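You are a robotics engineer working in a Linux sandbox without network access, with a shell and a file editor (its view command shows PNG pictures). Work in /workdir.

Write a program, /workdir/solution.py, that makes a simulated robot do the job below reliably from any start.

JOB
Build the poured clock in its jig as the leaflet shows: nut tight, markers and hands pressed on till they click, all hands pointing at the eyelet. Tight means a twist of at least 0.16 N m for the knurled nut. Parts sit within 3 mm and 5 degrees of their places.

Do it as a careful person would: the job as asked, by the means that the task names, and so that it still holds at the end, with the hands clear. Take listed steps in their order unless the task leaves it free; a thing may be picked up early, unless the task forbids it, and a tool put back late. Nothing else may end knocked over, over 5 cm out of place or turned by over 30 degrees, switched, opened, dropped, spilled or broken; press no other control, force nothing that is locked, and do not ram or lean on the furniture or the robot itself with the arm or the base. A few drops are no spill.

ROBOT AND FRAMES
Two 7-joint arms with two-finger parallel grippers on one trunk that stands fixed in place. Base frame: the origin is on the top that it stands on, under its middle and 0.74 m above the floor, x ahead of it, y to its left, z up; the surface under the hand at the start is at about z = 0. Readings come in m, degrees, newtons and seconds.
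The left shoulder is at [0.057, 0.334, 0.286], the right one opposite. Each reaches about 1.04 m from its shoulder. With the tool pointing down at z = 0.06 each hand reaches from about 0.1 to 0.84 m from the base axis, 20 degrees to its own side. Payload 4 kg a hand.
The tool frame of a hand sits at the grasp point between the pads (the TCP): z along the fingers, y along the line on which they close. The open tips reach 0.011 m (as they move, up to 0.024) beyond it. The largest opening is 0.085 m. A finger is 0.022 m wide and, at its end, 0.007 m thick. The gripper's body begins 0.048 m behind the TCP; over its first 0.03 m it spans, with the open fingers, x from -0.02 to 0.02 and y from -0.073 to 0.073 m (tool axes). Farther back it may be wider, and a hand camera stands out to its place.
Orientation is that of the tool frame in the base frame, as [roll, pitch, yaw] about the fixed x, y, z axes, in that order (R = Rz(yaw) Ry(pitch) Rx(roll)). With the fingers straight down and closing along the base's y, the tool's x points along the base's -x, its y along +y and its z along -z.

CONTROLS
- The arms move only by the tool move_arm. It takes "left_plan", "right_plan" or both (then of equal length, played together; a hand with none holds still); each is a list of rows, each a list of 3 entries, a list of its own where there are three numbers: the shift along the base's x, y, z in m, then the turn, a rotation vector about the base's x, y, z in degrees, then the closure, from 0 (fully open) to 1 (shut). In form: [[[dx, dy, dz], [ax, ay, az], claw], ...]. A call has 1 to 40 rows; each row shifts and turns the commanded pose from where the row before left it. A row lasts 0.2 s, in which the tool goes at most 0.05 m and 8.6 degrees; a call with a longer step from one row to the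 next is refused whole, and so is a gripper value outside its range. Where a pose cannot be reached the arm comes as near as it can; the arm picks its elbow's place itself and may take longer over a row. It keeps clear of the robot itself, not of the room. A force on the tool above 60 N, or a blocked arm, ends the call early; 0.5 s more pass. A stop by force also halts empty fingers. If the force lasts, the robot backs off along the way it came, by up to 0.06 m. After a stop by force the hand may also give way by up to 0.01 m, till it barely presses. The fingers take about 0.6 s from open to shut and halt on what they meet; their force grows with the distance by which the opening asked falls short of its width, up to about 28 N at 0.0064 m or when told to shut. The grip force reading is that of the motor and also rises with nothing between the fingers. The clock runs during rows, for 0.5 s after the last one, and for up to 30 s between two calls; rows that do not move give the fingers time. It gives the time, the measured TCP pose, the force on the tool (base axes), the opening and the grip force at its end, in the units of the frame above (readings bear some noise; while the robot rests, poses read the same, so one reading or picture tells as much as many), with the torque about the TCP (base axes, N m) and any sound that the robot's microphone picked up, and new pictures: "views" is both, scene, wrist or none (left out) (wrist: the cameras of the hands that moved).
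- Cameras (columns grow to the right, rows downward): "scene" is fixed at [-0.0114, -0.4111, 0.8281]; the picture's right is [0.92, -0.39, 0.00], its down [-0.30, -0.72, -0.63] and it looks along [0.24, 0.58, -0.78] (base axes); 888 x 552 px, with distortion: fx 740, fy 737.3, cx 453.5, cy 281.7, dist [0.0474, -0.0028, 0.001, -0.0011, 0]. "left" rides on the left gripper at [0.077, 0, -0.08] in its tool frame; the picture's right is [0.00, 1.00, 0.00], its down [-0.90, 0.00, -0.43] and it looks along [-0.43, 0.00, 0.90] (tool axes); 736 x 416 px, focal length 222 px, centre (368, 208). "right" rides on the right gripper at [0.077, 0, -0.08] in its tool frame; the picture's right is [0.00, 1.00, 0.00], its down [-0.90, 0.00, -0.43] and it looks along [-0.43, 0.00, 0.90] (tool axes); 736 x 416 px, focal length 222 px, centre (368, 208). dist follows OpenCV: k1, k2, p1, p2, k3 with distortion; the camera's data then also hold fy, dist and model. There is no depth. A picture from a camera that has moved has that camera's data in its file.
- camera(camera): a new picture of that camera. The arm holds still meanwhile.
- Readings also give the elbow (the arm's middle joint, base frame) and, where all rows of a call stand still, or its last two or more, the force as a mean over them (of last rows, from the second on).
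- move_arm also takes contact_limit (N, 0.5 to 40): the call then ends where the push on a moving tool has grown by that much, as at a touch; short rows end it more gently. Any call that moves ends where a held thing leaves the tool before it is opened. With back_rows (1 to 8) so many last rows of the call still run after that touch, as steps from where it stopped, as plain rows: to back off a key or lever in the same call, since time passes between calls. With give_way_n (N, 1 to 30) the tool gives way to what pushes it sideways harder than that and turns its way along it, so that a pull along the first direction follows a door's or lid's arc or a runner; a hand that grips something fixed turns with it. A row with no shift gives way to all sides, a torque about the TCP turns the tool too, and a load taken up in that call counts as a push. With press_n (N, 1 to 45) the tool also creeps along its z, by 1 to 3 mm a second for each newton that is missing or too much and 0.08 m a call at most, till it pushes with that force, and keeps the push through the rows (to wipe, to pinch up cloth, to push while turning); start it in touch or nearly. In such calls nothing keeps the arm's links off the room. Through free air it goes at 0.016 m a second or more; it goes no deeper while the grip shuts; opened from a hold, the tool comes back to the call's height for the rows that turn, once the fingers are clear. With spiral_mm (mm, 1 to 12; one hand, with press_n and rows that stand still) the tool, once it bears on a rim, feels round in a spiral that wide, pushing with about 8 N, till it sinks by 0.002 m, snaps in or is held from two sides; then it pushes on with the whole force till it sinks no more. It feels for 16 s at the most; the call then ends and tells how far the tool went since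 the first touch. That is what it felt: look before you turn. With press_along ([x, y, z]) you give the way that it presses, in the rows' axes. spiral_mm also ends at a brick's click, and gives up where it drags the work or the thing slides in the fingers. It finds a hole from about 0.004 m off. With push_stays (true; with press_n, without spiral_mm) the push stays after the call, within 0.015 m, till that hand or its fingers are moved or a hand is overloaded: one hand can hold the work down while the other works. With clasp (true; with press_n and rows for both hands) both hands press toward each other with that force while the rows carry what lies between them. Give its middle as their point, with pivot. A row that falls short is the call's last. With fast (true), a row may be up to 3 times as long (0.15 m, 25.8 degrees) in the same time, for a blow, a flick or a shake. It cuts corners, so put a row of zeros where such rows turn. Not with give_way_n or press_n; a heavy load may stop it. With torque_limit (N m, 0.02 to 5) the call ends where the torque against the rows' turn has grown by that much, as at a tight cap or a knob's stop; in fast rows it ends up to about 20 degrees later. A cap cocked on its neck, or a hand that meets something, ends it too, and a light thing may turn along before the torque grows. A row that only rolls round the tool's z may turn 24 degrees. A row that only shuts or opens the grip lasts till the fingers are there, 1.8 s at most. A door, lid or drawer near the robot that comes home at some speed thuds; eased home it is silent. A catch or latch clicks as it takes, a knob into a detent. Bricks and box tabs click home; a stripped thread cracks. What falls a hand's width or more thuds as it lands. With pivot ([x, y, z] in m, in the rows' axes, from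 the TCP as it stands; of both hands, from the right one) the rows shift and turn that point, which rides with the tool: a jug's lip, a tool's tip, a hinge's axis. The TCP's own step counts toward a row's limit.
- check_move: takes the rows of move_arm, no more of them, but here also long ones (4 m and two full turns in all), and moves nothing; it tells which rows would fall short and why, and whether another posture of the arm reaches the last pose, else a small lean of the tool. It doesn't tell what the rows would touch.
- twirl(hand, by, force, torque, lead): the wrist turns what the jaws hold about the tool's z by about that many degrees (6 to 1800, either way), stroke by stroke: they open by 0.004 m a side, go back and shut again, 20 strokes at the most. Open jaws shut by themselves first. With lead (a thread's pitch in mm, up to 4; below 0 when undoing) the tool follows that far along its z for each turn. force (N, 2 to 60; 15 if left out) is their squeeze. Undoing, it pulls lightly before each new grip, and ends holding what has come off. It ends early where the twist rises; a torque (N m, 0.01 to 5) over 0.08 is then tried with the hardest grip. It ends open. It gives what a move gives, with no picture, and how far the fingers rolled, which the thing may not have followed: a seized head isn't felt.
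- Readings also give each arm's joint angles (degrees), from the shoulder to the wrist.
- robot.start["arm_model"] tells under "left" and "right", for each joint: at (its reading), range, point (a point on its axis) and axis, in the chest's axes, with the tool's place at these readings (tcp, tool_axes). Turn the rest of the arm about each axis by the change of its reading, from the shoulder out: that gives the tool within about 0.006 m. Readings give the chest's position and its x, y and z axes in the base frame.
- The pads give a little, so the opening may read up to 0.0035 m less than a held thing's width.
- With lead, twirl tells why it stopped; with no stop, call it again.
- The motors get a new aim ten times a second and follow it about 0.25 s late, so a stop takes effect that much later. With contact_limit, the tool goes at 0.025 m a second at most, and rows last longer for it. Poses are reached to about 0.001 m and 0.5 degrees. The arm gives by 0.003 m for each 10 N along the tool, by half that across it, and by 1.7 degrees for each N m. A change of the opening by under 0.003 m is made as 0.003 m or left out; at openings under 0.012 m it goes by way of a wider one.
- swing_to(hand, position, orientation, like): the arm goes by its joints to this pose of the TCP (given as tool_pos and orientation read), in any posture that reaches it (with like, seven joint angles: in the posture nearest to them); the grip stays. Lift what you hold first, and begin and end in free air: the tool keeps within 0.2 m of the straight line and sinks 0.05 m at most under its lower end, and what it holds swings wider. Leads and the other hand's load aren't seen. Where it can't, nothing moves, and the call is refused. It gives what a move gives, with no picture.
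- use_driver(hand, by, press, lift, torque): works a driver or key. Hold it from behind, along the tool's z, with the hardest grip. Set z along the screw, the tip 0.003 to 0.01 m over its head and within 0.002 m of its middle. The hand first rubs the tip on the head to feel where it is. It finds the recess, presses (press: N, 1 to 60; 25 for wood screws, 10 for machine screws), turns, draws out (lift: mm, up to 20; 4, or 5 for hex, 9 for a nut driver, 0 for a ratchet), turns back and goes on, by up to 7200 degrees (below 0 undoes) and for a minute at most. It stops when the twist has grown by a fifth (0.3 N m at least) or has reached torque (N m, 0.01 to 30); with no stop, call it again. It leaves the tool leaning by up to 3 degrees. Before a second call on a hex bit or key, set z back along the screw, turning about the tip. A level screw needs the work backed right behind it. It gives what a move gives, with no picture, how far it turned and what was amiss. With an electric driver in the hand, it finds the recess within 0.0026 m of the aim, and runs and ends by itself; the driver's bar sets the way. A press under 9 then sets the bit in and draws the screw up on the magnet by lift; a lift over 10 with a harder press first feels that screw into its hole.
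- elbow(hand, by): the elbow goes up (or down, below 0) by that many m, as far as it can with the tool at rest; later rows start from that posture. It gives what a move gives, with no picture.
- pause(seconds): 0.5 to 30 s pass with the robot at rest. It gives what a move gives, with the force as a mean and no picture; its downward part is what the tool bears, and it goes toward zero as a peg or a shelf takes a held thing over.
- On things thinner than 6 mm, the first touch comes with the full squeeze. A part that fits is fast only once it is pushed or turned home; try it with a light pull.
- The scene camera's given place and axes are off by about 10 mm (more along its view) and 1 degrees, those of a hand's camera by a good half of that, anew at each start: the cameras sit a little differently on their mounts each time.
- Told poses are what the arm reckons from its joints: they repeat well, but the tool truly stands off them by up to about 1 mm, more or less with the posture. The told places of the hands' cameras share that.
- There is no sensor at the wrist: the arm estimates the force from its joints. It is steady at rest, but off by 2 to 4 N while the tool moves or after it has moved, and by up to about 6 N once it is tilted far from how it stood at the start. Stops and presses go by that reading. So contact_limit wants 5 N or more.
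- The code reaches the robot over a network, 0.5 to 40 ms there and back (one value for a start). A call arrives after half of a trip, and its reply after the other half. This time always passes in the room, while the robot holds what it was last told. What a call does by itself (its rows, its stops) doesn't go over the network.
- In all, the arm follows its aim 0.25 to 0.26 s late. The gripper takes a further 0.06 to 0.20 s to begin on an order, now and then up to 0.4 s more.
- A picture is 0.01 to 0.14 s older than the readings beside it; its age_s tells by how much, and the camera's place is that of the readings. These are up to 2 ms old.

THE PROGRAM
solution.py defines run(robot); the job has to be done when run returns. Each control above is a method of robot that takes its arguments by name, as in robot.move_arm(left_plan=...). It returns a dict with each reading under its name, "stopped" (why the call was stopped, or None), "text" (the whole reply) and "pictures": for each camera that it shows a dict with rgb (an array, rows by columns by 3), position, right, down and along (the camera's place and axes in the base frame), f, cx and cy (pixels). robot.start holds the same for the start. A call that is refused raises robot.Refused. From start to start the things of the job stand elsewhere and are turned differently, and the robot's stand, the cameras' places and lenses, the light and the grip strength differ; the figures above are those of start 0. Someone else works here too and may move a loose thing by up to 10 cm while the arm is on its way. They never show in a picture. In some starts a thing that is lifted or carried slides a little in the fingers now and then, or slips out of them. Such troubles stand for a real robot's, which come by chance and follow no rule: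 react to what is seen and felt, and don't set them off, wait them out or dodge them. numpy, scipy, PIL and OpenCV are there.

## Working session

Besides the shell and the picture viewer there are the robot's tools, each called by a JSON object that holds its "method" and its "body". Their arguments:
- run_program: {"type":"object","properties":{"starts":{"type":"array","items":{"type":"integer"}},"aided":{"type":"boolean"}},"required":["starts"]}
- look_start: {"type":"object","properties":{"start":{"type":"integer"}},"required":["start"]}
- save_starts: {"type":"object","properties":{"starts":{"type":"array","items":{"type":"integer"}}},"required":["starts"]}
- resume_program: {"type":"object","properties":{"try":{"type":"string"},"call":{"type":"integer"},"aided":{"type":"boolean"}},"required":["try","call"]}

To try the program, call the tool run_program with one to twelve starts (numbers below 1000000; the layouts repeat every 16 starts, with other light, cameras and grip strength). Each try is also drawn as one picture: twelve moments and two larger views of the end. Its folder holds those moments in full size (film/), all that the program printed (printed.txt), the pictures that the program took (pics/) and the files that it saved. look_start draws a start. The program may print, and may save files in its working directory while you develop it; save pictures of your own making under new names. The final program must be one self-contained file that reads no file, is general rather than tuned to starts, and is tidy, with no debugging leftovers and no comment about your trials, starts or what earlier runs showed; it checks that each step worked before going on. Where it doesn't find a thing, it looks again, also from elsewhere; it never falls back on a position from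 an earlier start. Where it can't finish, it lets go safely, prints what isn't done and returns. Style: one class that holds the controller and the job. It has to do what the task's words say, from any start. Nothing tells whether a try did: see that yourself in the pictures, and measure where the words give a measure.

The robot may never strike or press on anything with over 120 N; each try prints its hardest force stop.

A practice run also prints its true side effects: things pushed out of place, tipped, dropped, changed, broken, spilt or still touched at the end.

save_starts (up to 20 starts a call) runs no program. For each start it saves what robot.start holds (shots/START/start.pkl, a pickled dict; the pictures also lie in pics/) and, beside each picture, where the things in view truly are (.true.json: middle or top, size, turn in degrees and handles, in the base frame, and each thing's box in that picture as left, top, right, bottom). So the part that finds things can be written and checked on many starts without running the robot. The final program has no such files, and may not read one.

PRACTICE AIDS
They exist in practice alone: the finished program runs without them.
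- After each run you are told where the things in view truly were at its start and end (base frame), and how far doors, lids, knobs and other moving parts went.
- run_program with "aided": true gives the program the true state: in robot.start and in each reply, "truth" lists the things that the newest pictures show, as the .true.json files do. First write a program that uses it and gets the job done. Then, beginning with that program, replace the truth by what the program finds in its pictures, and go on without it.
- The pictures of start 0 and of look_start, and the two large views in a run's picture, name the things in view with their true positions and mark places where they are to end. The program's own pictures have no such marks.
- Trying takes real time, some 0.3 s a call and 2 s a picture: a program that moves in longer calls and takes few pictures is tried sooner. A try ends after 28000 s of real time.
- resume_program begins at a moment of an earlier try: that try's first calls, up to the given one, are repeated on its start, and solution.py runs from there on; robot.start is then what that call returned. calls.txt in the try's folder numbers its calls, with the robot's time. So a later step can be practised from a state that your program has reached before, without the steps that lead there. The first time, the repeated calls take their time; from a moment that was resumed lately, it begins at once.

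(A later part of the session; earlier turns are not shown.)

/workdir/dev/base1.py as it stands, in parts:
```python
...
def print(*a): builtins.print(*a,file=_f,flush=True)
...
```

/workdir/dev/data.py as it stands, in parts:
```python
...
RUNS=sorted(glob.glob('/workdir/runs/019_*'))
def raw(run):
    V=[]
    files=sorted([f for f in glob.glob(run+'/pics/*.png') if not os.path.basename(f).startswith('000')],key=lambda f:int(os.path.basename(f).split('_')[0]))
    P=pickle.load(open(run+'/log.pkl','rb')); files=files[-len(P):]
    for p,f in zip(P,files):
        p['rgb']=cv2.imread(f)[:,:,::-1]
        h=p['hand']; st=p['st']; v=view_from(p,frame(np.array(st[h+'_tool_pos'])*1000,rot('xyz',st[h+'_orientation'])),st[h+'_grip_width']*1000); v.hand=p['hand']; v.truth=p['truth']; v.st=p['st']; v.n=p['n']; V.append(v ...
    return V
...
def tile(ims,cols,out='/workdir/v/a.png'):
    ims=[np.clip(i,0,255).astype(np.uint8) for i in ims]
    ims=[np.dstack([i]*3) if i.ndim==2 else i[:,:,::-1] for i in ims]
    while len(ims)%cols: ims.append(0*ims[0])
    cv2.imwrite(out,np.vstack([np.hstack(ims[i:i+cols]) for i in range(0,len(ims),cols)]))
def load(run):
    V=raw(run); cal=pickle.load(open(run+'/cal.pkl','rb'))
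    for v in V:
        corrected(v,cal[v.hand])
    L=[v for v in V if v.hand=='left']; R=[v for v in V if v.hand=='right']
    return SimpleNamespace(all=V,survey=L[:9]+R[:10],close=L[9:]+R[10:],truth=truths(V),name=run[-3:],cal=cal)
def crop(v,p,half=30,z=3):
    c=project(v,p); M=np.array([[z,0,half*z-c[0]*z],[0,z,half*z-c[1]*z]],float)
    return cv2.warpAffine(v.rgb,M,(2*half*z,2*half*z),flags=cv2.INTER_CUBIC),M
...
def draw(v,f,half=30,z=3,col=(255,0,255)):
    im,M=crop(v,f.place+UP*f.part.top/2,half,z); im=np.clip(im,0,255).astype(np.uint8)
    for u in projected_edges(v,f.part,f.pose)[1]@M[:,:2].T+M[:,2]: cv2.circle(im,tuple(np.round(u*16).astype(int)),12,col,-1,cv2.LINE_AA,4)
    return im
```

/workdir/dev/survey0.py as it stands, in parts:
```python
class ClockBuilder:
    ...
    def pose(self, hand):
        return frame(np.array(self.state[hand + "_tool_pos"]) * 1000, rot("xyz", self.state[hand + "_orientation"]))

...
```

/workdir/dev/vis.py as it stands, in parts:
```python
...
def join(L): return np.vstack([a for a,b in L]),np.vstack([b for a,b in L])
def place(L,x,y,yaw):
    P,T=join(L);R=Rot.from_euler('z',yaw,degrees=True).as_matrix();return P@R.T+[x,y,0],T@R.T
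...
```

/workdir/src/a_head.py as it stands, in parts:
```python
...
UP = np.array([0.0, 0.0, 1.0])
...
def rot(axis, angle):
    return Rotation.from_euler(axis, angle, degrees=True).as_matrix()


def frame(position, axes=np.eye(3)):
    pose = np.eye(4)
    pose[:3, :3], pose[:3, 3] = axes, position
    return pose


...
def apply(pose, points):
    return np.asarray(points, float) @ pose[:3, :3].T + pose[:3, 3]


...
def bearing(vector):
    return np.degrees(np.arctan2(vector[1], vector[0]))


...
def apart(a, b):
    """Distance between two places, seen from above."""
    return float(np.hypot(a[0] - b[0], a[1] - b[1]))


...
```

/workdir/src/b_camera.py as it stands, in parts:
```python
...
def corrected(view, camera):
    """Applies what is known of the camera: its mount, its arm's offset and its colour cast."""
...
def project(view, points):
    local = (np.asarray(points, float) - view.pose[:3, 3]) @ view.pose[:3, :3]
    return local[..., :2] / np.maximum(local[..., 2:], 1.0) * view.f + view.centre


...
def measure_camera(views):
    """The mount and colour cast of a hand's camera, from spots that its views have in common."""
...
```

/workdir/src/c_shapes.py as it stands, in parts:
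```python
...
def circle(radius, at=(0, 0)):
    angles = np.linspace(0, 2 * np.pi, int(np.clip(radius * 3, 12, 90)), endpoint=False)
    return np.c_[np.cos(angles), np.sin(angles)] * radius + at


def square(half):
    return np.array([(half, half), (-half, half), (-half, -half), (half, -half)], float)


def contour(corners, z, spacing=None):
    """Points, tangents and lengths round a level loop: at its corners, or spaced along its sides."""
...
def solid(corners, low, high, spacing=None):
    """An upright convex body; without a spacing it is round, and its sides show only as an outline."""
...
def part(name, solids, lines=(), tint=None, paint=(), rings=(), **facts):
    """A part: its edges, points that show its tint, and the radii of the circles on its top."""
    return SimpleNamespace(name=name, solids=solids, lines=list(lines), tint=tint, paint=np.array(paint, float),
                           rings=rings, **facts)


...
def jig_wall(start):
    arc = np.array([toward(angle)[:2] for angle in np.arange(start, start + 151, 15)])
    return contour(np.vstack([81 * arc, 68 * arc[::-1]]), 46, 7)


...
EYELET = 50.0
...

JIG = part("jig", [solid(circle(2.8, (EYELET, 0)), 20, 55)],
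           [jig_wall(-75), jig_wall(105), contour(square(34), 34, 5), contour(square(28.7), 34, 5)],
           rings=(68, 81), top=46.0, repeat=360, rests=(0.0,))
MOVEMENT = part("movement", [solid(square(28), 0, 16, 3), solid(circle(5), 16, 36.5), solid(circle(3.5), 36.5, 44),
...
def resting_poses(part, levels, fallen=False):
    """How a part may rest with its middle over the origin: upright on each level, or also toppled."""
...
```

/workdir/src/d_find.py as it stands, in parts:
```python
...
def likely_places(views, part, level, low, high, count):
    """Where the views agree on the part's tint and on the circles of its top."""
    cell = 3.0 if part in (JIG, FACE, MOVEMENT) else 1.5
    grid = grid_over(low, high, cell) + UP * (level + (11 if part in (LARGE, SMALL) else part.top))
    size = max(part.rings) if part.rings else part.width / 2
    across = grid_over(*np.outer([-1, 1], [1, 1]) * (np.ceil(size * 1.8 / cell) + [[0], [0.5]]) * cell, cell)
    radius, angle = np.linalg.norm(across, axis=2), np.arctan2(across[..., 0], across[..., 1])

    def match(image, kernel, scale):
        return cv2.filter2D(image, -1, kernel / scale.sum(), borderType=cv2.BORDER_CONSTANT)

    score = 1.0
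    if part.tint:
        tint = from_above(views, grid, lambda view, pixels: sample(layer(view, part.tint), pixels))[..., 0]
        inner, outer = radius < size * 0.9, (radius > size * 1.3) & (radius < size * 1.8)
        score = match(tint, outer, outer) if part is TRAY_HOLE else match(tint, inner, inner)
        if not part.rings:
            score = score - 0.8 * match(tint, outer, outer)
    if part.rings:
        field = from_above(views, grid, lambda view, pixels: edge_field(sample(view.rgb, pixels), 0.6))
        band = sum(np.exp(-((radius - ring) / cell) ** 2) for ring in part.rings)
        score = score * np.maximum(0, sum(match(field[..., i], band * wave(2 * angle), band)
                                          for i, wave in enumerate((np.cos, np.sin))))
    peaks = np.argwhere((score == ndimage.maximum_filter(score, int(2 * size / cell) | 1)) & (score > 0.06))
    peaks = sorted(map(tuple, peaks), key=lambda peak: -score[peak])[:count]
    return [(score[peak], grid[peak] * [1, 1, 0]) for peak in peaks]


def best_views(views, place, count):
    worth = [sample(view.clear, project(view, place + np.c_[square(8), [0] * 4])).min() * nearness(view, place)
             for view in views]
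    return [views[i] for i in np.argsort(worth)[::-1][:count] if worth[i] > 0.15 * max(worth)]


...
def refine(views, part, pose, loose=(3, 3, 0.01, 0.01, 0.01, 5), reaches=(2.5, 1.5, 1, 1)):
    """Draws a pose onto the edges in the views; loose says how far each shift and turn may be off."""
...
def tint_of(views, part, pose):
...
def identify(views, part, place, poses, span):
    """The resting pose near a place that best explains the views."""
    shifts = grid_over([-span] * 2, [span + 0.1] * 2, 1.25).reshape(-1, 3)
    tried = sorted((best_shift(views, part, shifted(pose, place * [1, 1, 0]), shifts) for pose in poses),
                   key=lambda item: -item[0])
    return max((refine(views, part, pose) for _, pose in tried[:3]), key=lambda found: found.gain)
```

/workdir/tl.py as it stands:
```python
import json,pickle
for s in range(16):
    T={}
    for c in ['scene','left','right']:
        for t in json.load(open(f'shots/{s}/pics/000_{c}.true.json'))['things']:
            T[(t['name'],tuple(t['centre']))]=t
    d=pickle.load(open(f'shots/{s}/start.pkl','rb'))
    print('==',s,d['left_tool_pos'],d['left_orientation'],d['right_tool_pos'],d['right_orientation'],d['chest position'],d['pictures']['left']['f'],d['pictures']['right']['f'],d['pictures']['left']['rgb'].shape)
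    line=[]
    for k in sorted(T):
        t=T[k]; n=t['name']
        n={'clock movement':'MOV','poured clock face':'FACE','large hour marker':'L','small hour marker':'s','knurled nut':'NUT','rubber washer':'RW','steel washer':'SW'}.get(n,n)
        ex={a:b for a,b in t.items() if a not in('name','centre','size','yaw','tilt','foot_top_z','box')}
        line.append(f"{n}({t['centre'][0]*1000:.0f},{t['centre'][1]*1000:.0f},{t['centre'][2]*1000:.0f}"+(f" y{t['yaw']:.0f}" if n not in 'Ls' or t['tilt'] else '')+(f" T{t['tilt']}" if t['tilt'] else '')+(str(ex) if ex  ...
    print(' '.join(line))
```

View /workdir/v/a.png

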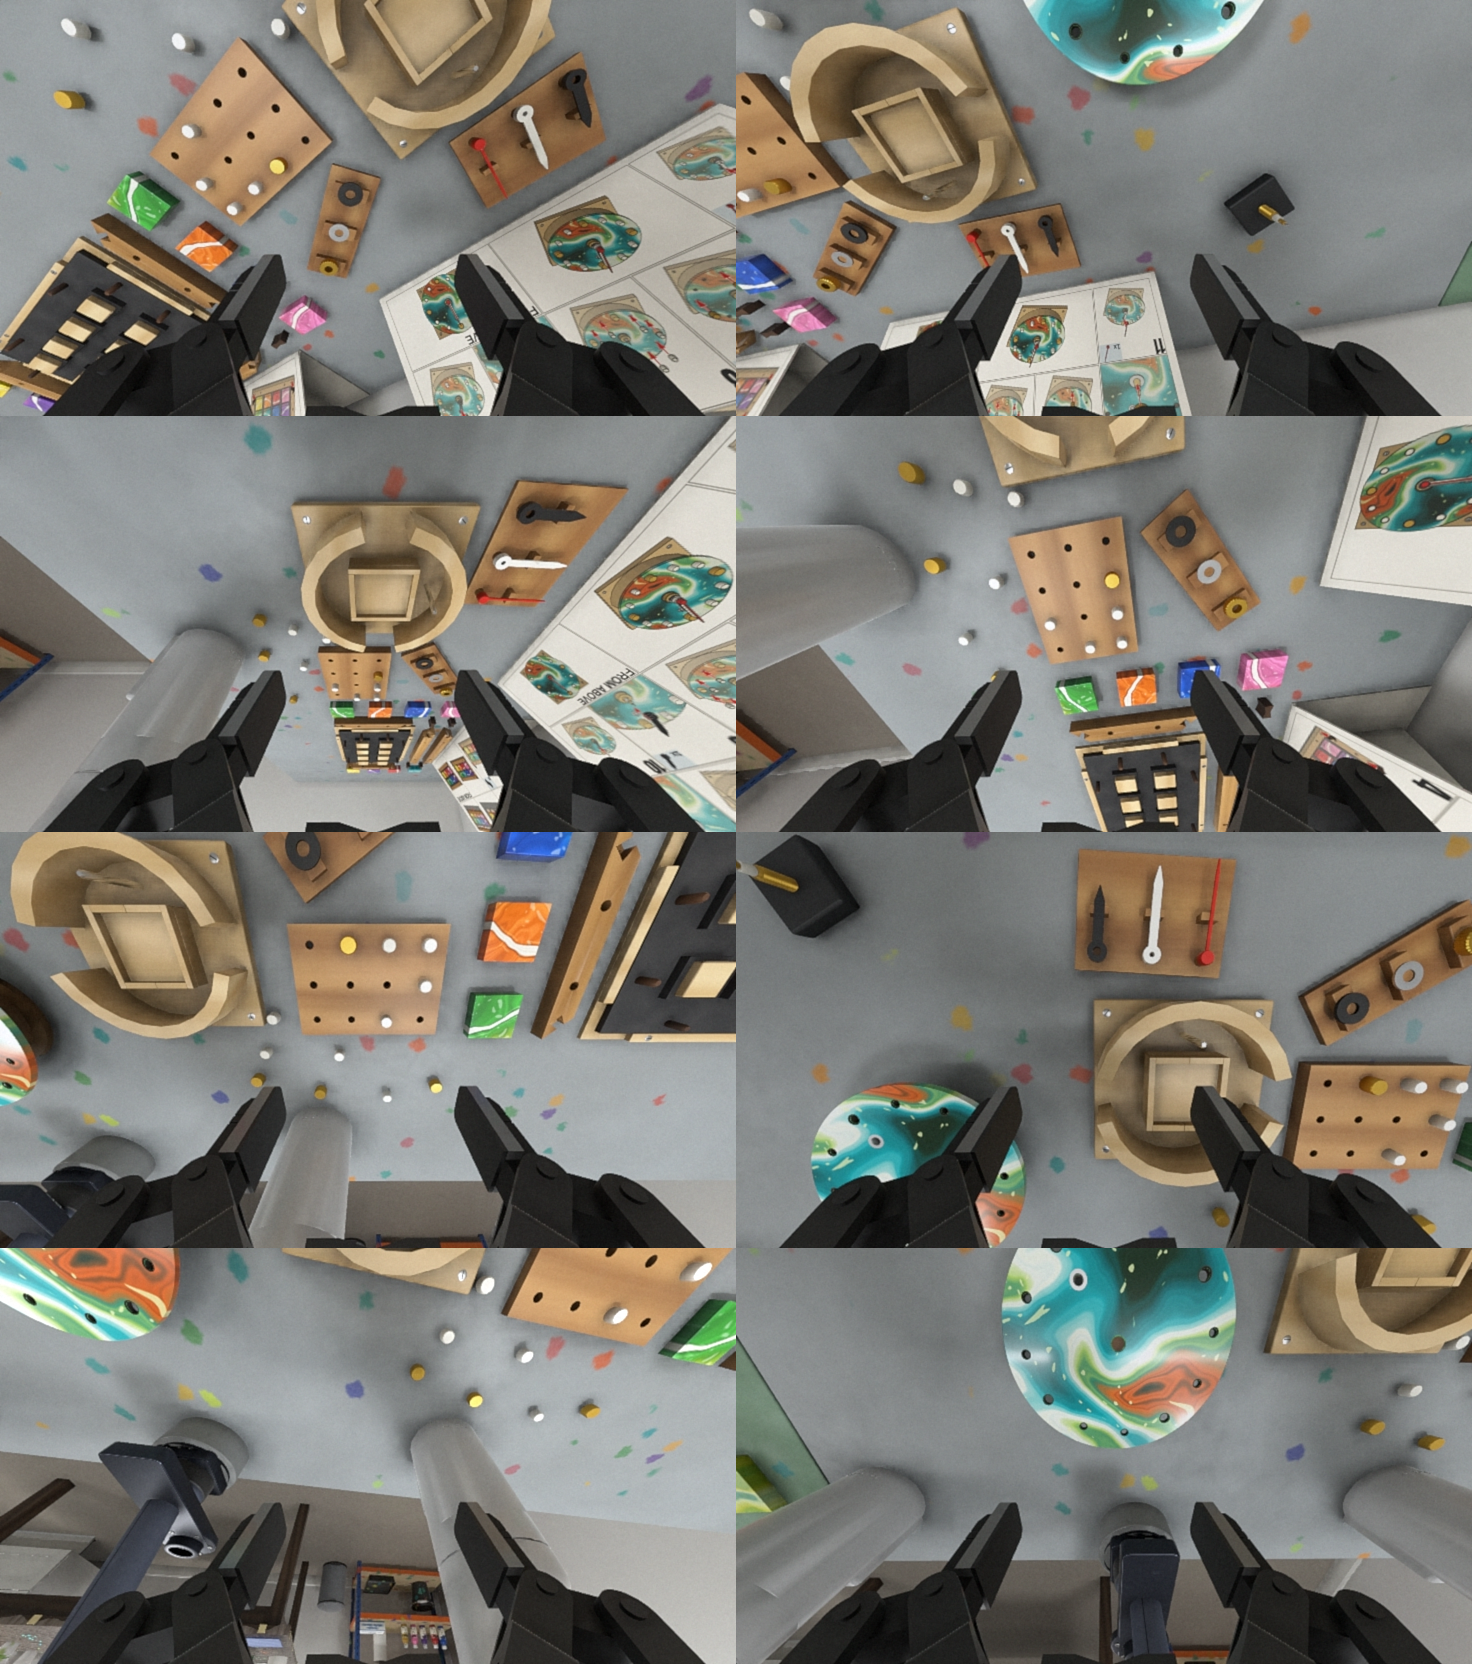

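```bash
cd /workdir && python tl.py | cut -c1-900; cat runs/019_start118/printed.txt | head; ls runs/019_start118 | head -20; tail -3 runs/019_start118/dbg.txt
```

```text
== 0 [0.4071, 0.2138, 0.3203] [180.0, 0.0, -179.9] [0.4304, -0.1619, 0.3604] [180.0, 0.0, -180.0] [0.0, -0.0001, 0.2858] 221.5 221.5 (416, 736, 3)
MOV(476,229,27 y13) NUT(388,-161,20 y-113) L(92,-10,8) L(147,91,8) L(182,0,8) L(318,-81,16) FACE(260,285,48 y-99) RW(430,-66,18 y-113) s(121,-90,8) s(145,1,8) s(191,-129,8) s(242,-81,16) s(280,-81,16) s(318,-157,16) s(359,-9,8) SW(409,-113,17 y-113)
== 1 [0.4555, 0.0636, 0.3684] [-180.0, -0.1, 180.0] [0.4083, -0.4161, 0.2933] [180.0, 0.0, 180.0] [-0.0, -0.0, 0.2859] 221.5 221.5 (416, 736, 3)
MOV(407,206,27 y92) L(17,-168,8) L(164,-228,8) L(189,-84,8) L(280,-269,16) FACE(244,195,48 y-71) RW(411,-210,18 y-62) s(92,-186,8) s(142,-144,8) s(180,-31,8) s(191,-147,8) s(242,-269,16) s(304,-336,8) s(318,-269,16) s(467,-103,8) SW(435,-256,17 y-62)
== 2 [0.4457, 0.1126, 0.2708] [180.0, 0.0, 180.0] [0.3719, -0.2708, 0.3353] [-180.0, 0.0, -180.0] [-0.0002, 0.0001, 0.2858] 221.5 221.5 (416, 736, 3)
MOV(474,228,27 y110) L(120,-209,8) L(176,-75,8) L(280,-219,16) L(362,-152,8) FACE(278,180,48 y-108) RW(447,-119,18 y-67) s(161,-119,8) s(242,-219,16) s(280,-257,16) s(280,-143,16) s(309,-101,8 y-50 T180) s(317,-182,16) s(373,-104,8) s(374,-198,8) SW(468,-167,17 y-67)
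== 3 [0.4504, 0.0936, 0.2926] [179.9, 0.1, 180.0] [0.4429, -0.3153, 0.2732] [-180.0, 0.0, -180.0] [0.0, 0.0, 0.2858] 221.5 221.5 (416, 736, 3)
MOV(445,237,27 y-35) L(133,-296,8) L(161,-116,8) L(280,-269,16) L(318,-231,16) FACE(232,176,48 y-63) RW(468,-167,18 y-88) s(124,-132,8) s(162,-156,8) s(242,-269,16) s(277,-365,6 y180 T90) s(280,-231,16) s(367,-277,8) s(375,-195,8) s(473,-98,8) SW(469,-219,17 y-88)
== 4 [0.4961, 0.222, 0.2881] [180.0, 0.1, -180.0] [0.4372, -0.1444, 0.321] [179.9, -0.1, -179.9] [-0.0, 0.0001, 0.286] 221.5 221.5 (416, 736, 3)
MOV(362,389,27 y-57) L(135,-98,8) L(149,32,8) L(285,-205,16) L(324,-130,16) FACE(330,231,48 y-84) RW(475,-75,18 y-94) s(85,-49,8) s(88,9,8) s(182,-165,8) s(182,-54,8) s(283,-42,8 y-109 T180) s(323,-206,16) s(323,-168,16) s(325,-92,16) SW(471,-127,17 y-94)
== 5 [0.4549, 0.0669, 0.369] [-180.0, -0.1, -180.0] [0.4677, -0.479, 0.3494] [-179.9, -0.1, 179.9] [-0.0001, -0.0004, 0.2858] 221.5 221.5 (416, 736, 3)
MOV(440,138,27 y-103) L(242,-307,16) L(242,-193,16) L(318,-231,16) L(355,-163,8) FACE(197,152,48 y-65) RW(415,-185,18 y-75) s(127,-64,8) s(184,-37,8) s(242,-269,16) s(275,-156,8) s(280,-307,16) s(318,-269,16) s(322,-143,8) s(384,-299,6 y-93 T90) SW(428,-235,17 y-75)
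== 6 [0.4594, -0.0032, 0.3681] [179.9, -0.1, -180.0] [0.3892, -0.4919, 0.2935] [180.0, 0.0, 179.9] [0.0, -0.0001, 0.2858] 221.5 221.5 (416, 736, 3)
MOV(486,124,27 y28) L(139,-337,8) L(149,-487,8) L(158,-258,8) L(318,-381,16) FACE(241,31,48 y-54) RW(390,-347,18 y-57) s(132,-425,8) s(195,-365,8) s(198,-276,8) s(242,-419,16) s(242,-293,8) s(280,-457,16) s(318,-457,16) s(318,-419,16) SW(418,-390,17 y-57)
== 7 [0.4285, 0.1663, 0.3468] [180.0, 0.0, 180.0] [0.4059, -0.2149, 0.3654] [179.9, 0.0, -179.9] [0.0, 0.0001, 0.2857] 221.5 221.5 (416, 736, 3)
MOV(505,306,27 y-66) NUT(458,-267,20 y-88) L(211,-131,8 y-90 T90) L(242,-257,16) L(280,-219,16) L(350,-161,8 y87 T90) FACE(245,224,48 y-86) RW(454,-163,18 y-88) s(164,-74,8) s(242,-219,16) s(242,-181,16) s(306,-95,8) s(318,-257,16) s(318,-219,16) s(379,-93,8) SW(456,-215,17 y-88)
== 8 [0.4441, 0.1193, 0.2829] [180.0, 0.0, 180.0] [0.4671, -0.2787, 0.3381] [-179.9, 0.1, -180.0] [-0.0003, -0.0001, 0.2858] 221.5 221.5 (416, 736, 3)
MOV(489,139,27 y41) L(74,-90,8) L(106,-169,8) L(156,-332,8) L(368,-162,8 y146 T180) FACE(301,261,48 y-119) RW(443,-119,18 y-70) s(64,-145,8) s(120,-71,8) s(170,-74,8) s(243,-305,7 y156 T104) s(282,-166,16) s(320,-127,16) s(323,-203,16) s(375,-265,8) SW(461,-168,17 y-70)
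== 9 [0.3691, 0.0728, 0.3285] [180.0, 0.0, 180.0] [0.4367, -0.3238, 0.2945] [-179.8, 0.0, -179.9] [-0.0, 0.0, 0.2856] 221.5 221.5 (416, 736, 3)
MOV(444,202,27 y-91) L(92,-25,8) L(147,-189,8) L(249,-305,8 y-113 T180) L(318,-181,16) FACE(256,246,48 y-121) RW(429,-135,18 y-72) s(127,-63,8) s(170,-112,8) s(201,-142,8) s(242,-219,16) s(263,-103,8 y162 T180) s(310,-289,8) s(318,-257,16) s(318,-219,16) SW(444,-185,17 y-72)
== 10 [0.536, 0.0888, 0.3238] [180.0, 0.1, 180.0] [0.3972, -0.2318, 0.3676] [180.0, 0.1, -180.0] [-0.0, 0.0, 0.2856] 221.5 221.5 (416, 736, 3)
MOV(427,268,27 y-77) L(84,-208,8) L(143,-161,8) L(189,-35,8) L(318,-231,16) FACE(265,149,48 y-81) RW(468,-209,18 y-85) s(78,-247,8) s(120,-66,8) s(242,-231,16) s(282,-368,6 y0 T90) s(316,-144,8) s(407,-186,8) s(411,-303,8) s(439,-147,8) SW(472,-261,17 y-85)
== 11 [0.4587, 0.0367, 0.3694] [-180.0, 0.0, -179.9] [0.4534, -0.433, 0.2835] [179.9, 0.0, 180.0] [0.0003, 0.0, 0.2855] 221.5 221.5 (416, 736, 3)
MOV(442,110,27 y-14) L(106,-35,8) L(127,-256,8) L(137,-177,8) L(318,-231,16) FACE(219,140,48 y-67) RW(412,-183,18 y-78) s(175,-243,6 y-115 T90) s(175,-113,8) s(178,-147,8) s(260,-143,8) s(280,-307,16) s(318,-307,16) s(318,-269,16) s(354,-163,8) SW(423,-233,17 y-78)
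== 12 [0.4502, 0.0968, 0.2833] [180.0, 0.0, -179.8] [0.517, -0.3646, 0.3018] [-180.0, 0.1, -179.9] [0.0001, -0.0, 0.2856] 221.5 221.5 (416, 736, 3)
MOV(467,155,27 y-153) L(136,-189,8) L(154,-20,8) L(165,-227,8) L(384,-166,8) FACE(308,140,48 y-79) RW(444,-170,18 y-73) s(154,-75,8) s(199,-69,8) s(242,-269,16) s(280,-307,16) s(318,-307,16) s(318,-193,16) s(329,-139,8) s(359,-313,8) SW(459,-220,17 y-73)
== 13 [0.5372, 0.0808, 0.3183] [-180.0, 0.0, 180.0] [0.4658, -0.28, 0.3621] [180.0, 0.1, 180.0] [0.0, 0.0, 0.286] 221.5 221.5 (416, 736, 3)
MOV(453,295,27 y-176) L(164,-114,8) L(253,-277,16) L(290,-238,16) L(328,-199,16) FACE(260,214,48 y-67) RW(447,-131,18 y-91) s(133,-256,8) s(135,-171,8) s(188,-14,8) s(204,-126,8) s(252,-239,16) s(327,-161,16) s(328,-237,16) s(329,-275,16) SW(446,-183,17 y-91)
== 14 [0.4533, 0.0773, 0.313] [-179.9, 0.1, -180.0] [0.3781, -0.3905, 0.315] [-179.9, 0.0, 180.0] [-0.0, 0.0001, 0.2858] 221.5 221.5 (416, 736, 3)
MOV(358,210,27 y17) L(130,-81,8) L(192,-307,16) L(268,-231,16) L(353,-181,8) FACE(185,143,48 y-115) RW(433,-200,18 y-91) s(142,-114,8) s(149,-293,8) s(192,-269,16) s(200,-157,8) s(268,-307,16) s(268,-269,16) s(273,-151,8 y106 T180) s(334,-301,8) SW(433,-252,17 y-91)
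== 15 [0.4584, 0.2929, 0.3217] [-180.0, 0.0, 180.0] [0.4371, -0.1437, 0.2829] [-180.0, 0.0, 180.0] [-0.0, -0.0001, 0.2857] 221.5 221.5 (416, 736, 3)
MOV(420,243,27 y-138) NUT(366,-189,20 y-105) L(115,-243,8) L(116,-21,8) L(153,52,8) L(300,-127,8) FACE(256,310,48 y-80) RW(392,-89,18 y-105) s(151,-6,8) s(181,-49,8) s(192,-169,16) s(254,-245,8 y160 T180) s(268,-169,16) s(303,-163,8) s(371,-24,8) SW(379,-139,17 y-105)
cal.pkl
calls.txt
dbg.txt
film
film.png
log.pkl
pics
printed.txt
solution.py
#103 t93 move_ r [ 318.3 -419.    90.7] [-180    0 -160] w85.1 F[-0.7  1.2 -0.3] q[ 20  24  51 137 -37  32 -99]  
#104 cam r
REAL 103 s, cpu 2 s, 25 pics
```

```bash
cd /workdir
cat > dev/t_cal.py <<'EOF'
exec(open('/workdir/dev/data.py').read())
for run in RUNS:
    V=raw(run); out={}
    for h,n in (('left',9),('right',10)):
        A=[v for v in V if v.hand==h]
        out[h]=measure_camera(A)
    pickle.dump(out,open(run+'/cal.pkl','wb'))
EOF
python dev/t_cal.py
cat > dev/t_pin.py <<'EOF'
exec(open('/workdir/dev/data.py').read())
ims=[]
for run in RUNS[:3]:
    D=load(run); S=[v for v in D.all if v.hand=='right']
    P=likely_places(S,JIG,0,(0,-550),(560,450),2)
    vs=best_views(S,P[0][1]+UP*46,6)
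    f=identify(vs[:3],JIG,P[0][1],[frame([0,0,0],rot('z',a)) for a in (-6,0,6)],3)
    f=refine(vs,JIG,f.pose,(3,3,3,.01,.01,5)); print(f.place,f.fit,bearing(f.pose[:3,0]))
    for v in vs[:5]:
        im,M=crop(v,apply(f.pose,[50,0,38]),25,6); im=np.clip(im,0,255).astype(np.uint8)
        for z in (10,20,30,40,47,53,57.5):
            u=project(v,apply(f.pose,[50,0,z]))@M[:,:2].T+M[:,2]; cv2.circle(im,tuple(np.round(u).astype(int)),1,(255,0,255),-1)
        ims.append(im)
tile(ims,5)
EOF
python dev/t_pin.py
```

```text
[315.91  -0.08   2.11] 0.724149454258781 -0.16352070315972717
[314.99 -49.48   2.31] 0.8248410551846276 0.08539563579043072
[315.08 -49.5    2.01] 0.7264884852034083 0.12857431184913115
```

View /workdir/v/a.png

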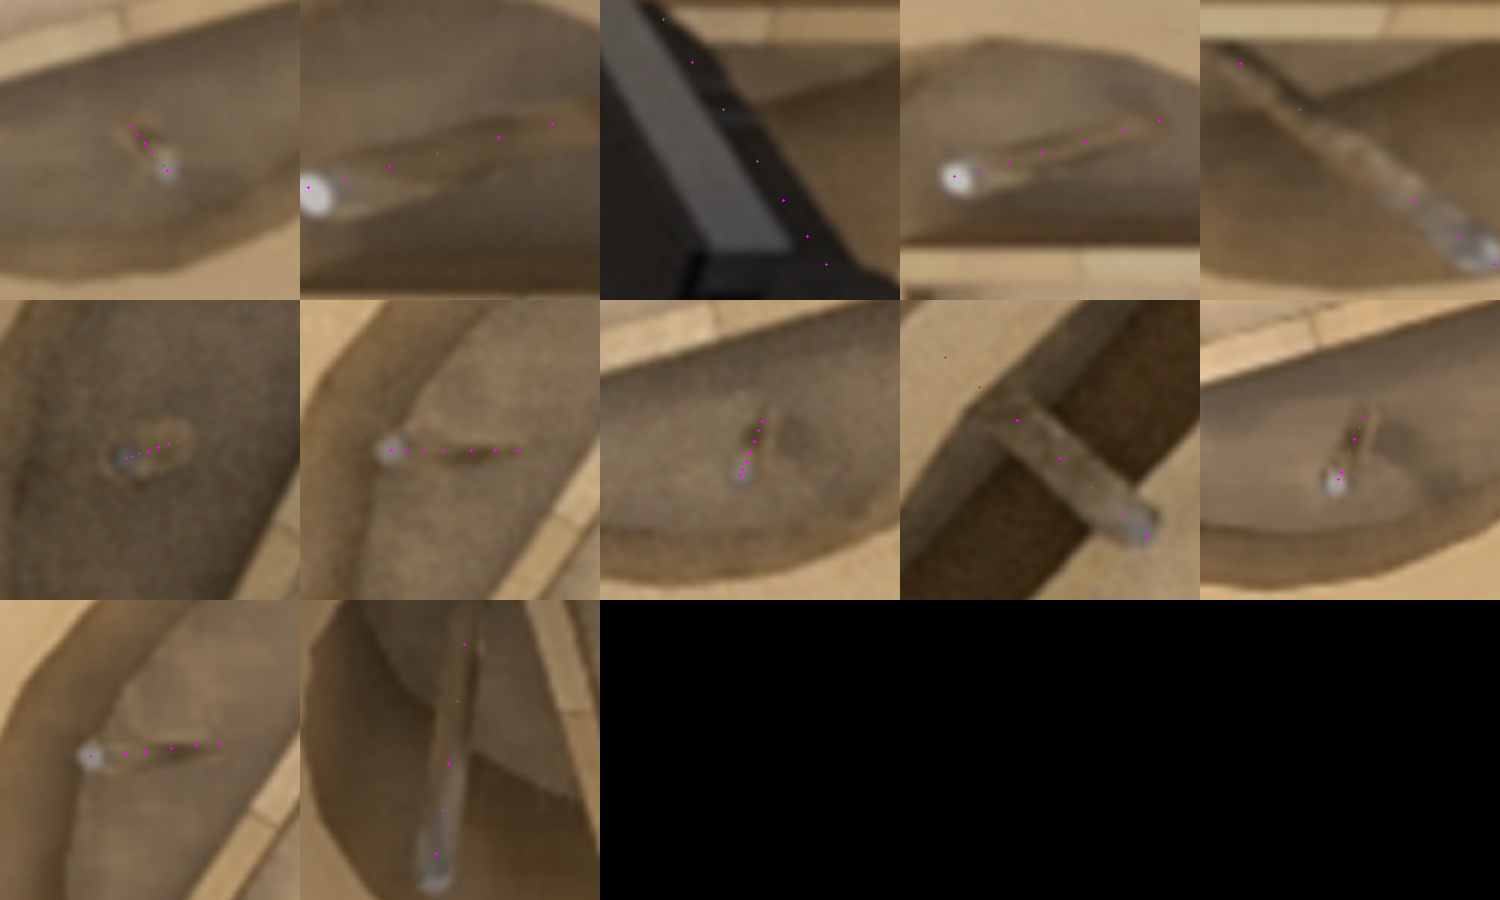

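```bash
cd /workdir && python - <<'EOF'
import re
s=open('src/c_shapes.py').read()
s=s.replace('''JIG = part("jig", [solid(circle(2.8, (EYELET, 0)), 20, 55)],
           [jig_wall(-75), jig_wall(105), contour(square(34), 34, 5), contour(square(28.7), 34, 5)],
           rings=(68, 81), top=46.0, repeat=360, rests=(0.0,))''','''JIG = part("jig", [], [jig_wall(-75), jig_wall(105), contour(square(34), 34, 5), contour(square(28.7), 34, 5)],
           "plain", [(EYELET, 0, 55)], (68, 81), top=46.0, repeat=180, rests=(0.0,))''')
open('src/c_shapes.py','w').write(s)
s=open('src/d_find.py').read()
s=s.replace('''    if part.tint:
        tint = from_above''','''    if part.tint and part is not JIG:
        tint = from_above''')
open('src/d_find.py','w').write(s)
EOF
cat > dev/t_cal.py <<'EOF'
exec(open('/workdir/dev/data.py').read())
for run in RUNS:
    V=raw(run); out=pickle.load(open(run+'/cal.pkl','rb'))
    for h in ('right','left'):
        A=[v for v in V if v.hand==h]; c=out[h]; c.offset=np.zeros(3); t=time.time()
        for v in A: corrected(v,c)
        if h=='right':
            P=likely_places(A[:10],JIG,0,(0,-550),(560,450),1)[0][1]
            f=identify(best_views(A,P+UP*46,3),JIG,P,resting_poses(JIG,[0]),2.5); pose=f.pose
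        vs=best_views(A,P+UP*40,7)
        if not vs: print('none'); c.offset=np.array([0,0,0.3]); continue
        f=refine(vs,JIG,pose,(3,3,3,.01,.01,5))
        if h=='right':
            tints=[tint_of(vs,JIG,f.pose@frame([0,0,0],rot('z',a))) for a in (0,180)]
            pose=f.pose@frame([0,0,0],rot('z',180*np.argmax(tints)))
            true=np.array([315,np.round(f.place[1]/10)*10,0])
        c.offset=f.place-true
        print(run[-3:],h[0],f.place,'%.1f fit %.2f'%(bearing(pose[:3,0]),f.fit),np.round(tints,2),len(vs),'%.1fs'%(time.time()-t))
    pickle.dump(out,open(run+'/cal.pkl','wb'))
EOF
python dev/t_cal.py
```

```text
114 r [315.88  -0.08   2.1 ] -0.1 fit 0.75 [0.82 0.  ] 6 0.6s
114 l [315.38   0.46   0.41] -0.1 fit 0.57 [0.82 0.  ] 6 0.2s
115 r [314.97 -49.49   2.29] 0.1 fit 0.84 [0.51 0.  ] 4 0.7s
115 l [313.87 -48.93   0.22] 0.1 fit 0.92 [0.51 0.  ] 3 0.1s
117 r [315.08 -49.54   2.04] 0.1 fit 0.74 [0.46 0.  ] 3 0.5s
117 l [316.13 -49.5    0.38] 0.1 fit 0.89 [0.46 0.  ] 5 0.1s
118 r [ 314.54 -200.47    2.86] -0.1 fit 0.81 [0.58 0.  ] 6 0.5s
none
119 r [315.31  -1.25   2.36] -0.0 fit 0.75 [0.64 0.  ] 5 0.6s
119 l [316.71  -0.2    0.08] -0.0 fit 0.85 [0.64 0.  ] 7 0.2s
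120 r [314.89  -0.43   1.76] -0.0 fit 0.86 [0.83 0.  ] 4 0.7s
120 l [315.17  -0.81   0.47] -0.0 fit 0.92 [0.83 0.  ] 7 0.2s
121 r [315.01  -0.41   1.23] 0.0 fit 0.74 [0.59 0.  ] 3 0.5s
121 l [315.52   0.2    0.25] 0.0 fit 0.89 [0.59 0.  ] 7 0.3s
123 r [314.98 -50.79   1.47] -0.0 fit 0.85 [0.33 0.  ] 3 0.6s
123 l [315.54 -49.04   1.43] -0.0 fit 0.92 [0.33 0.  ] 3 0.1s
126 r [265.14 -50.73   1.83] -0.0 fit 0.88 [0.81 0.  ] 6 0.7s
126 l [265.75 -50.47   0.24] -0.0 fit 0.92 [0.81 0.  ] 2 0.1s
127 r [264.76  49.73   2.01] -0.0 fit 0.85 [0.97 0.  ] 2 0.5s
127 l [266.32  50.58   0.47] -0.0 fit 0.84 [0.97 0.  ] 5 0.2s
```

```bash
cd /workdir && sed -i 's/true=np.array(\[315,/true=np.array([315 if f.place[0]>290 else 265,/' dev/t_cal.py && python dev/t_cal.py >/dev/null && cat > dev/t_mark.py <<'EOF'
exec(open('/workdir/dev/data.py').read())
ims=[]
for run in RUNS:
    D=load(run); S=D.survey; t=time.time()
    for part,key in ((LARGE,'large'),(SMALL,'small')):
        T=[u for u in D.truth if key in u['name']]
        C=[]
        for level in part.rests: C+=[(s,p,level) for s,p in likely_places(S,part,level,(0,-540),(540,200),24)]
        C.sort(key=lambda c:-c[0]); K=[]
        for c in C:
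            if all(apart(c[1],k[1])>10 for k in K): K.append(c)
        out=[]
        for s,p,level in K[:len(T)+8]:
            d=min(apart(p,u['c']) for u in T)
            out.append('%.2f%s'%(s,'' if d<7 else '(%d,%d)'%(p[0],p[1])))
        miss=[u['c'].round() for u in T if min(apart(k[1],u['c']) for k in K[:len(T)+8])>7]
        print(D.name,key,' '.join(out),'MISS' if miss else '',*miss)
    print('%.1fs'%(time.time()-t))
EOF
python dev/t_mark.py
```

```text
114 large 0.96 0.70 0.69 0.50(481,-216) 0.47 0.42(501,-217) 0.39(90,178) 0.36(504,-478) 0.32(483,-484) 0.31(517,-534) 0.29(345,-355) 0.27(471,-472) 
114 small 0.97 0.95 0.95 0.93 0.91 0.91 0.90 0.84 0.76(421,-360) 0.75(441,49) 0.73(312,-357) 0.65(228,-318) 0.60(427,-319) 0.59(492,46) 0.58(466,48) 0.57(481,-321) 
3.1s
115 large 0.93 0.88 0.71 0.67 0.51(505,-531) 0.50(376,157) 0.47(465,-271) 0.45(484,-276) 0.44(498,-520) 0.44(88,129) 0.41(480,-267) 0.41(465,-534) 
115 small 0.96 0.91 0.91 0.90 0.89 0.87 0.86 0.85 0.75(429,-6) 0.75(423,-409) 0.75(313,-406) 0.62(228,-369) 0.61(429,-369) 0.60(480,-7) 0.60(453,-6) 0.56(483,-370) 
2.8s
117 large 0.95 0.90 0.88 0.77 0.63(439,138) 0.52(376,157) 0.51(505,-531) 0.45(435,-283) 0.43(451,-292) 0.42(498,-520) 0.42(517,-277) 0.41(456,-534) 
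117 small 0.94 0.93 0.92 0.92 0.91 0.90 0.90 0.87 0.77(429,-66) 0.76(423,-411) 0.72(313,-406) 0.62(229,-369) 0.61(429,-370) 0.59(481,-66) 0.57(451,-66) 0.54(249,-408) 
3.2s
118 large 0.94 0.94 0.92 0.82 0.80(484,123) 0.54(514,-421) 0.54(439,-436) 0.51(445,-447) 0.48(375,10) 0.46(453,-430) 0.40(87,-16) 0.33(91,12) 
118 small 0.93 0.92 0.91 0.90 0.86 0.86 0.83 0.82 0.77(433,-166) 0.71(535,-417) 0.65(429,-531) 0.64(231,-514) 0.60(483,-169) 0.59(535,-355) 0.59(456,-168) 0.59(483,-534) 
2.8s
119 large 0.89 0.76 0.64 0.52 0.46(504,-478) 0.43(453,-267) 0.43(468,-268) 0.41(517,-223) 0.39(484,-486) 0.38(471,-471) 0.36(466,-534) 0.36(90,177) 
119 small 0.90 0.85 0.84 0.84 0.83 0.82 0.81 0.78 0.74(433,-37) 0.74(312,-355) 0.71(418,-357) 0.62(231,-318) 0.60(484,-43) 0.59(456,-40) 0.58(472,-42) 0.56(475,-319) 
2.6s
120 large 0.94 0.92 0.91 0.87 0.80(489,139) 0.47(471,-217) 0.43(498,-471) 0.43(88,178) 0.42(493,-219) 0.36(465,-534) 0.36(483,-486) 0.35(517,-223) 
120 small 0.95 0.95 0.95 0.92 0.92 0.88 0.87 0.86 0.77(433,6) 0.75(423,-358) 0.72(312,-355) 0.63(228,-319) 0.61(457,9) 0.60(483,10) 0.60(429,-319) 0.54(481,-321) 
3.0s
121 large 0.75 0.72 0.71 0.54 0.48(453,-234) 0.43(469,-231) 0.41(505,-478) 0.40(444,196) 0.39(88,177) 0.36(484,-486) 0.36(517,-223) 0.35(519,-534) 
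121 small 0.92 0.91 0.90 0.87 0.85 0.82 0.80 0.76(439,31) 0.75 0.75(312,-357) 0.73(423,-358) 0.62(229,-321) 0.61(492,34) 0.60(465,33) 0.59(481,34) 0.57(483,-321) 
2.8s
123 large 0.93 0.74 0.73 0.71 0.66(441,109) 0.54(427,-283) 0.48(504,-531) 0.48(442,-291) 0.45(376,157) 0.40(498,-520) 0.40(87,127) 0.39(516,-277) 
123 small 0.94 0.93 0.91 0.90 0.89 0.85 0.82 0.81 0.78(433,-54) 0.75(312,-406) 0.75(418,-406) 0.62(484,-49) 0.61(459,-51) 0.59(429,-370) 0.59(231,-367) 0.57(535,-118) 
3.1s
126 large 0.96 0.93 0.85 0.64 0.50(424,-304) 0.41(328,157) 0.41(441,-306) 0.40(469,-277) 0.40(40,127) 0.37(456,-531) 0.36(414,-534) 0.32(45,159) 0.30(465,-535) MISS [128. -24.   8.]
126 small 0.95 0.92 0.91 0.90 0.89 0.88 0.87 0.86 0.76(372,-409) 0.75(391,-85) 0.73(264,-403) 0.66(501,-468) 0.65(502,154) 0.64(177,-369) 0.64(501,-253) 0.62(378,-369) 
2.9s
127 large 0.95 0.84 0.74 0.68 0.48(358,-189) 0.45(534,-487) 0.44(469,-174) 0.43(375,-189) 0.37(438,-436) 0.36(456,-427) 0.35(421,-421) 0.34(415,-534) 
127 small 0.95 0.93 0.92 0.92 0.89 0.89 0.86 0.85 0.77(381,76) 0.73(372,-307) 0.72(501,-370) 0.69(501,-154) 0.63(262,-306) 0.61(433,81) 0.60(405,79) 0.58(534,-376) 
2.6s
```

```bash
cd /workdir && cat > dev/t_mark.py <<'EOF'
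exec(open('/workdir/dev/data.py').read())
ims=[]
def att(f): return 'U' if f.pose[2,2]>0.7 else 'I' if f.pose[2,2]<-0.7 else 'L'
for run in RUNS[int(sys.argv[1]):int(sys.argv[2])]:
    D=load(run); S=D.survey; t=time.time()
    for part,key in ((LARGE,'large'),(SMALL,'small')):
        T=[u for u in D.truth if key in u['name']]
        C=[]
        for level in part.rests: C+=[(s,p,level) for s,p in likely_places(S,part,level,(0,-540),(540,200),24)]
        C.sort(key=lambda c:-c[0]); K=[]
        for c in C:
            if all(apart(c[1],k[1])>10 for k in K): K.append(c)
        out=[]
        for s,p,level in K[:len(T)+3]:
            u=min(T,key=lambda u:apart(p,u['c']))
            vs=best_views(S,p+UP*12,4)
            f=identify(vs,part,p,resting_poses(part,part.rests),4)
            c=apply(f.pose,[0,0,7.5]); true=apart(p,u['c'])<7
            ta='U' if u['tilt']<30 else 'I' if u['tilt']>150 else 'L'
            e=np.linalg.norm(c-u['c'])
            out.append(('%s%s e%.1f'%(ta,att(f) if att(f)!=ta else '',e) if true else 'X'+att(f))+' %.2f/%.2f/%.0f'%(f.fit,f.tint,f.gain))
            if true and (e>1.5 or ta!='U'): ims+=[draw(v,f,16,5) for v in (vs*4)[:4]]
        print(D.name,key,' | '.join(out))
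    print('%.1fs'%(time.time()-t))
tile(ims,8)
EOF
python dev/t_mark.py 0 10
```

```text
114 large U e1.2 0.43/1.00/7 | U e1.1 0.55/0.78/16 | U e0.5 0.58/0.95/18 | XU 0.33/0.89/-2 | U e0.6 0.56/0.30/20 | XL 0.22/0.77/-12 | XL 0.15/0.46/-16
114 small I e0.6 0.50/1.00/13 | U e1.2 0.65/1.00/21 | U e0.7 0.63/1.00/20 | U e0.7 0.69/1.00/23 | U e0.9 0.77/1.00/28 | U e0.8 0.66/1.00/20 | U e0.6 0.55/0.96/13 | U e0.7 0.49/0.85/10 | XU 0.32/0.70/-2 | XU 0.45/0.92/7 | XL 0.42/0.91/4
5.6s
115 large U e0.5 0.53/1.00/16 | U e0.7 0.54/1.00/18 | U e0.9 0.60/0.62/22 | U e0.7 0.56/0.75/20 | XL 0.38/0.56/2 | XU 0.20/0.82/-12 | XU 0.37/0.79/2
115 small LI e2.7 0.42/1.00/7 | U e0.9 0.62/0.99/22 | U e0.5 0.68/1.00/24 | U e0.7 0.52/1.00/12 | U e0.7 0.67/0.97/23 | U e1.0 0.54/0.82/13 | U e0.7 0.58/0.85/15 | U e0.6 0.58/0.76/16 | XU 0.42/0.82/5 | XU 0.36/0.47/1 | XL 0.52/0.80/11
5.2s
117 large U e1.6 0.53/1.00/16 | U e1.0 0.64/1.00/24 | U e0.6 0.62/1.00/24 | U e1.0 0.64/0.75/28 | XU 0.32/0.72/-2 | XU 0.20/0.85/-12 | XU 0.36/0.26/1
117 small U e1.3 0.56/1.00/14 | U e0.8 0.63/1.00/20 | U e0.8 0.51/1.00/11 | U e0.8 0.47/1.00/9 | L e0.3 0.70/0.94/27 | U e1.2 0.55/1.00/13 | U e1.0 0.61/0.93/18 | UL e4.5 0.50/0.63/12 | XU 0.41/0.92/5 | XU 0.38/0.66/2 | XL 0.54/0.67/15
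5.0s
118 large U e0.7 0.54/1.00/17 | U e1.4 0.65/0.99/25 | U e1.1 0.60/1.00/19 | U e0.9 0.56/0.92/21 | XU 0.23/1.00/-11 | XL 0.32/0.61/-2 | XU 0.49/0.69/10
118 small U e1.0 0.66/1.00/21 | U e0.9 0.72/0.90/23 | U e1.2 0.63/0.89/20 | U e0.9 0.59/0.80/19 | U e0.8 0.58/0.87/16 | U e1.0 0.54/0.59/15 | U e0.8 0.56/1.00/16 | U e0.7 0.61/0.93/17 | XU 0.39/0.75/3 | XL 0.18/0.00/-11 | XL 0.52/0.00/10
5.3s
119 large L e0.3 0.72/0.96/36 | L e0.5 0.67/0.85/33 | U e0.5 0.64/0.75/28 | U e0.7 0.71/0.85/29 | XL 0.42/0.52/5 | XU 0.57/0.67/19 | XU 0.45/0.63/9
119 small U e0.8 0.66/1.00/21 | U e0.7 0.66/1.00/20 | U e0.8 0.58/0.83/15 | U e0.9 0.70/1.00/25 | U e0.5 0.61/0.90/19 | U e0.9 0.65/0.85/20 | U e0.5 0.67/0.82/21 | U e0.7 0.60/0.67/17 | XU 0.49/0.90/11 | XL 0.54/0.93/14 | XL 0.37/0.53/2
5.2s
120 large U e0.7 0.59/1.00/18 | U e0.5 0.58/1.00/19 | U e0.7 0.55/1.00/20 | I e0.7 0.71/0.91/45 | XU 0.32/0.82/-2 | XU 0.40/0.95/5 | XU 0.33/0.54/-1
120 small U e0.9 0.70/1.00/24 | U e0.7 0.63/1.00/19 | L e1.4 0.53/0.88/15 | U e0.5 0.65/1.00/21 | U e0.8 0.62/0.99/19 | U e0.9 0.60/0.61/15 | U e0.8 0.56/0.99/16 | U e0.6 0.56/0.77/15 | XU 0.41/0.90/5 | XU 0.38/0.61/2 | XL 0.52/0.77/12
5.5s
121 large I e0.6 0.77/0.80/49 | U e0.8 0.54/0.75/17 | U e0.6 0.66/0.75/26 | U e0.7 0.65/0.39/24 | XU 0.43/0.93/7 | XU 0.42/0.43/6 | XL 0.38/0.55/2
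121 small U e0.6 0.78/1.00/31 | U e0.6 0.67/0.94/21 | U e0.5 0.74/1.00/24 | U e0.8 0.63/0.85/18 | I e0.6 0.60/0.60/26 | U e0.7 0.66/0.88/21 | U e0.8 0.71/0.71/20 | XU 0.40/0.98/3 | U e0.6 0.68/0.75/23 | XL 0.53/0.85/11 | XU 0.37/0.58/2
6.0s
123 large U e0.6 0.56/1.00/17 | U e0.7 0.55/0.68/16 | U e1.1 0.53/0.83/15 | U e0.7 0.57/0.75/18 | XU 0.29/0.87/-5 | XU 0.33/0.89/-2 | XL 0.30/0.54/-3
123 small L e0.8 0.52/0.75/12 | U e0.6 0.80/1.00/27 | U e0.7 0.60/1.00/16 | U e0.7 0.78/1.00/28 | U e0.8 0.60/0.99/17 | U e1.0 0.55/0.87/13 | U e1.0 0.55/0.83/14 | U e0.5 0.58/0.76/15 | XU 0.31/0.89/-3 | XL 0.46/0.86/7 | XU 0.34/0.64/-1
5.1s
126 large U e1.6 0.51/1.00/14 | U e0.6 0.61/1.00/21 | U e0.6 0.56/0.99/17 | U e0.8 0.62/0.50/24 | XU 0.40/0.24/5 | XU 0.16/0.67/-18 | XU 0.35/0.41/-0 | XL 0.19/0.55/-15
126 small U e0.7 0.63/1.00/19 | U e0.6 0.55/0.97/14 | U e0.9 0.70/1.00/23 | U e1.0 0.63/0.79/20 | I e0.6 0.63/0.69/27 | U e0.6 0.57/0.90/15 | U e0.9 0.54/0.85/13 | U e1.1 0.55/0.87/14 | XL 0.40/0.76/4 | XU 0.46/0.87/8 | XL 0.44/0.69/6
3.8s
127 large U e1.0 0.69/1.00/29 | U e0.6 0.53/0.75/14 | U e1.0 0.57/0.75/19 | U e0.6 0.72/0.76/33 | XU 0.59/0.64/22 | XL 0.68/0.02/22 | XL 0.24/0.72/-10
127 small U e1.3 0.65/1.00/21 | U e0.7 0.66/0.98/21 | U e0.7 0.52/0.88/11 | I e0.7 0.71/0.70/34 | U e0.6 0.60/0.91/15 | U e1.0 0.69/0.81/24 | U e0.8 0.62/0.67/21 | U e0.9 0.63/0.80/20 | XU 0.34/0.77/-0 | XU 0.57/1.00/15 | XU 0.47/0.95/10
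3.5s
```

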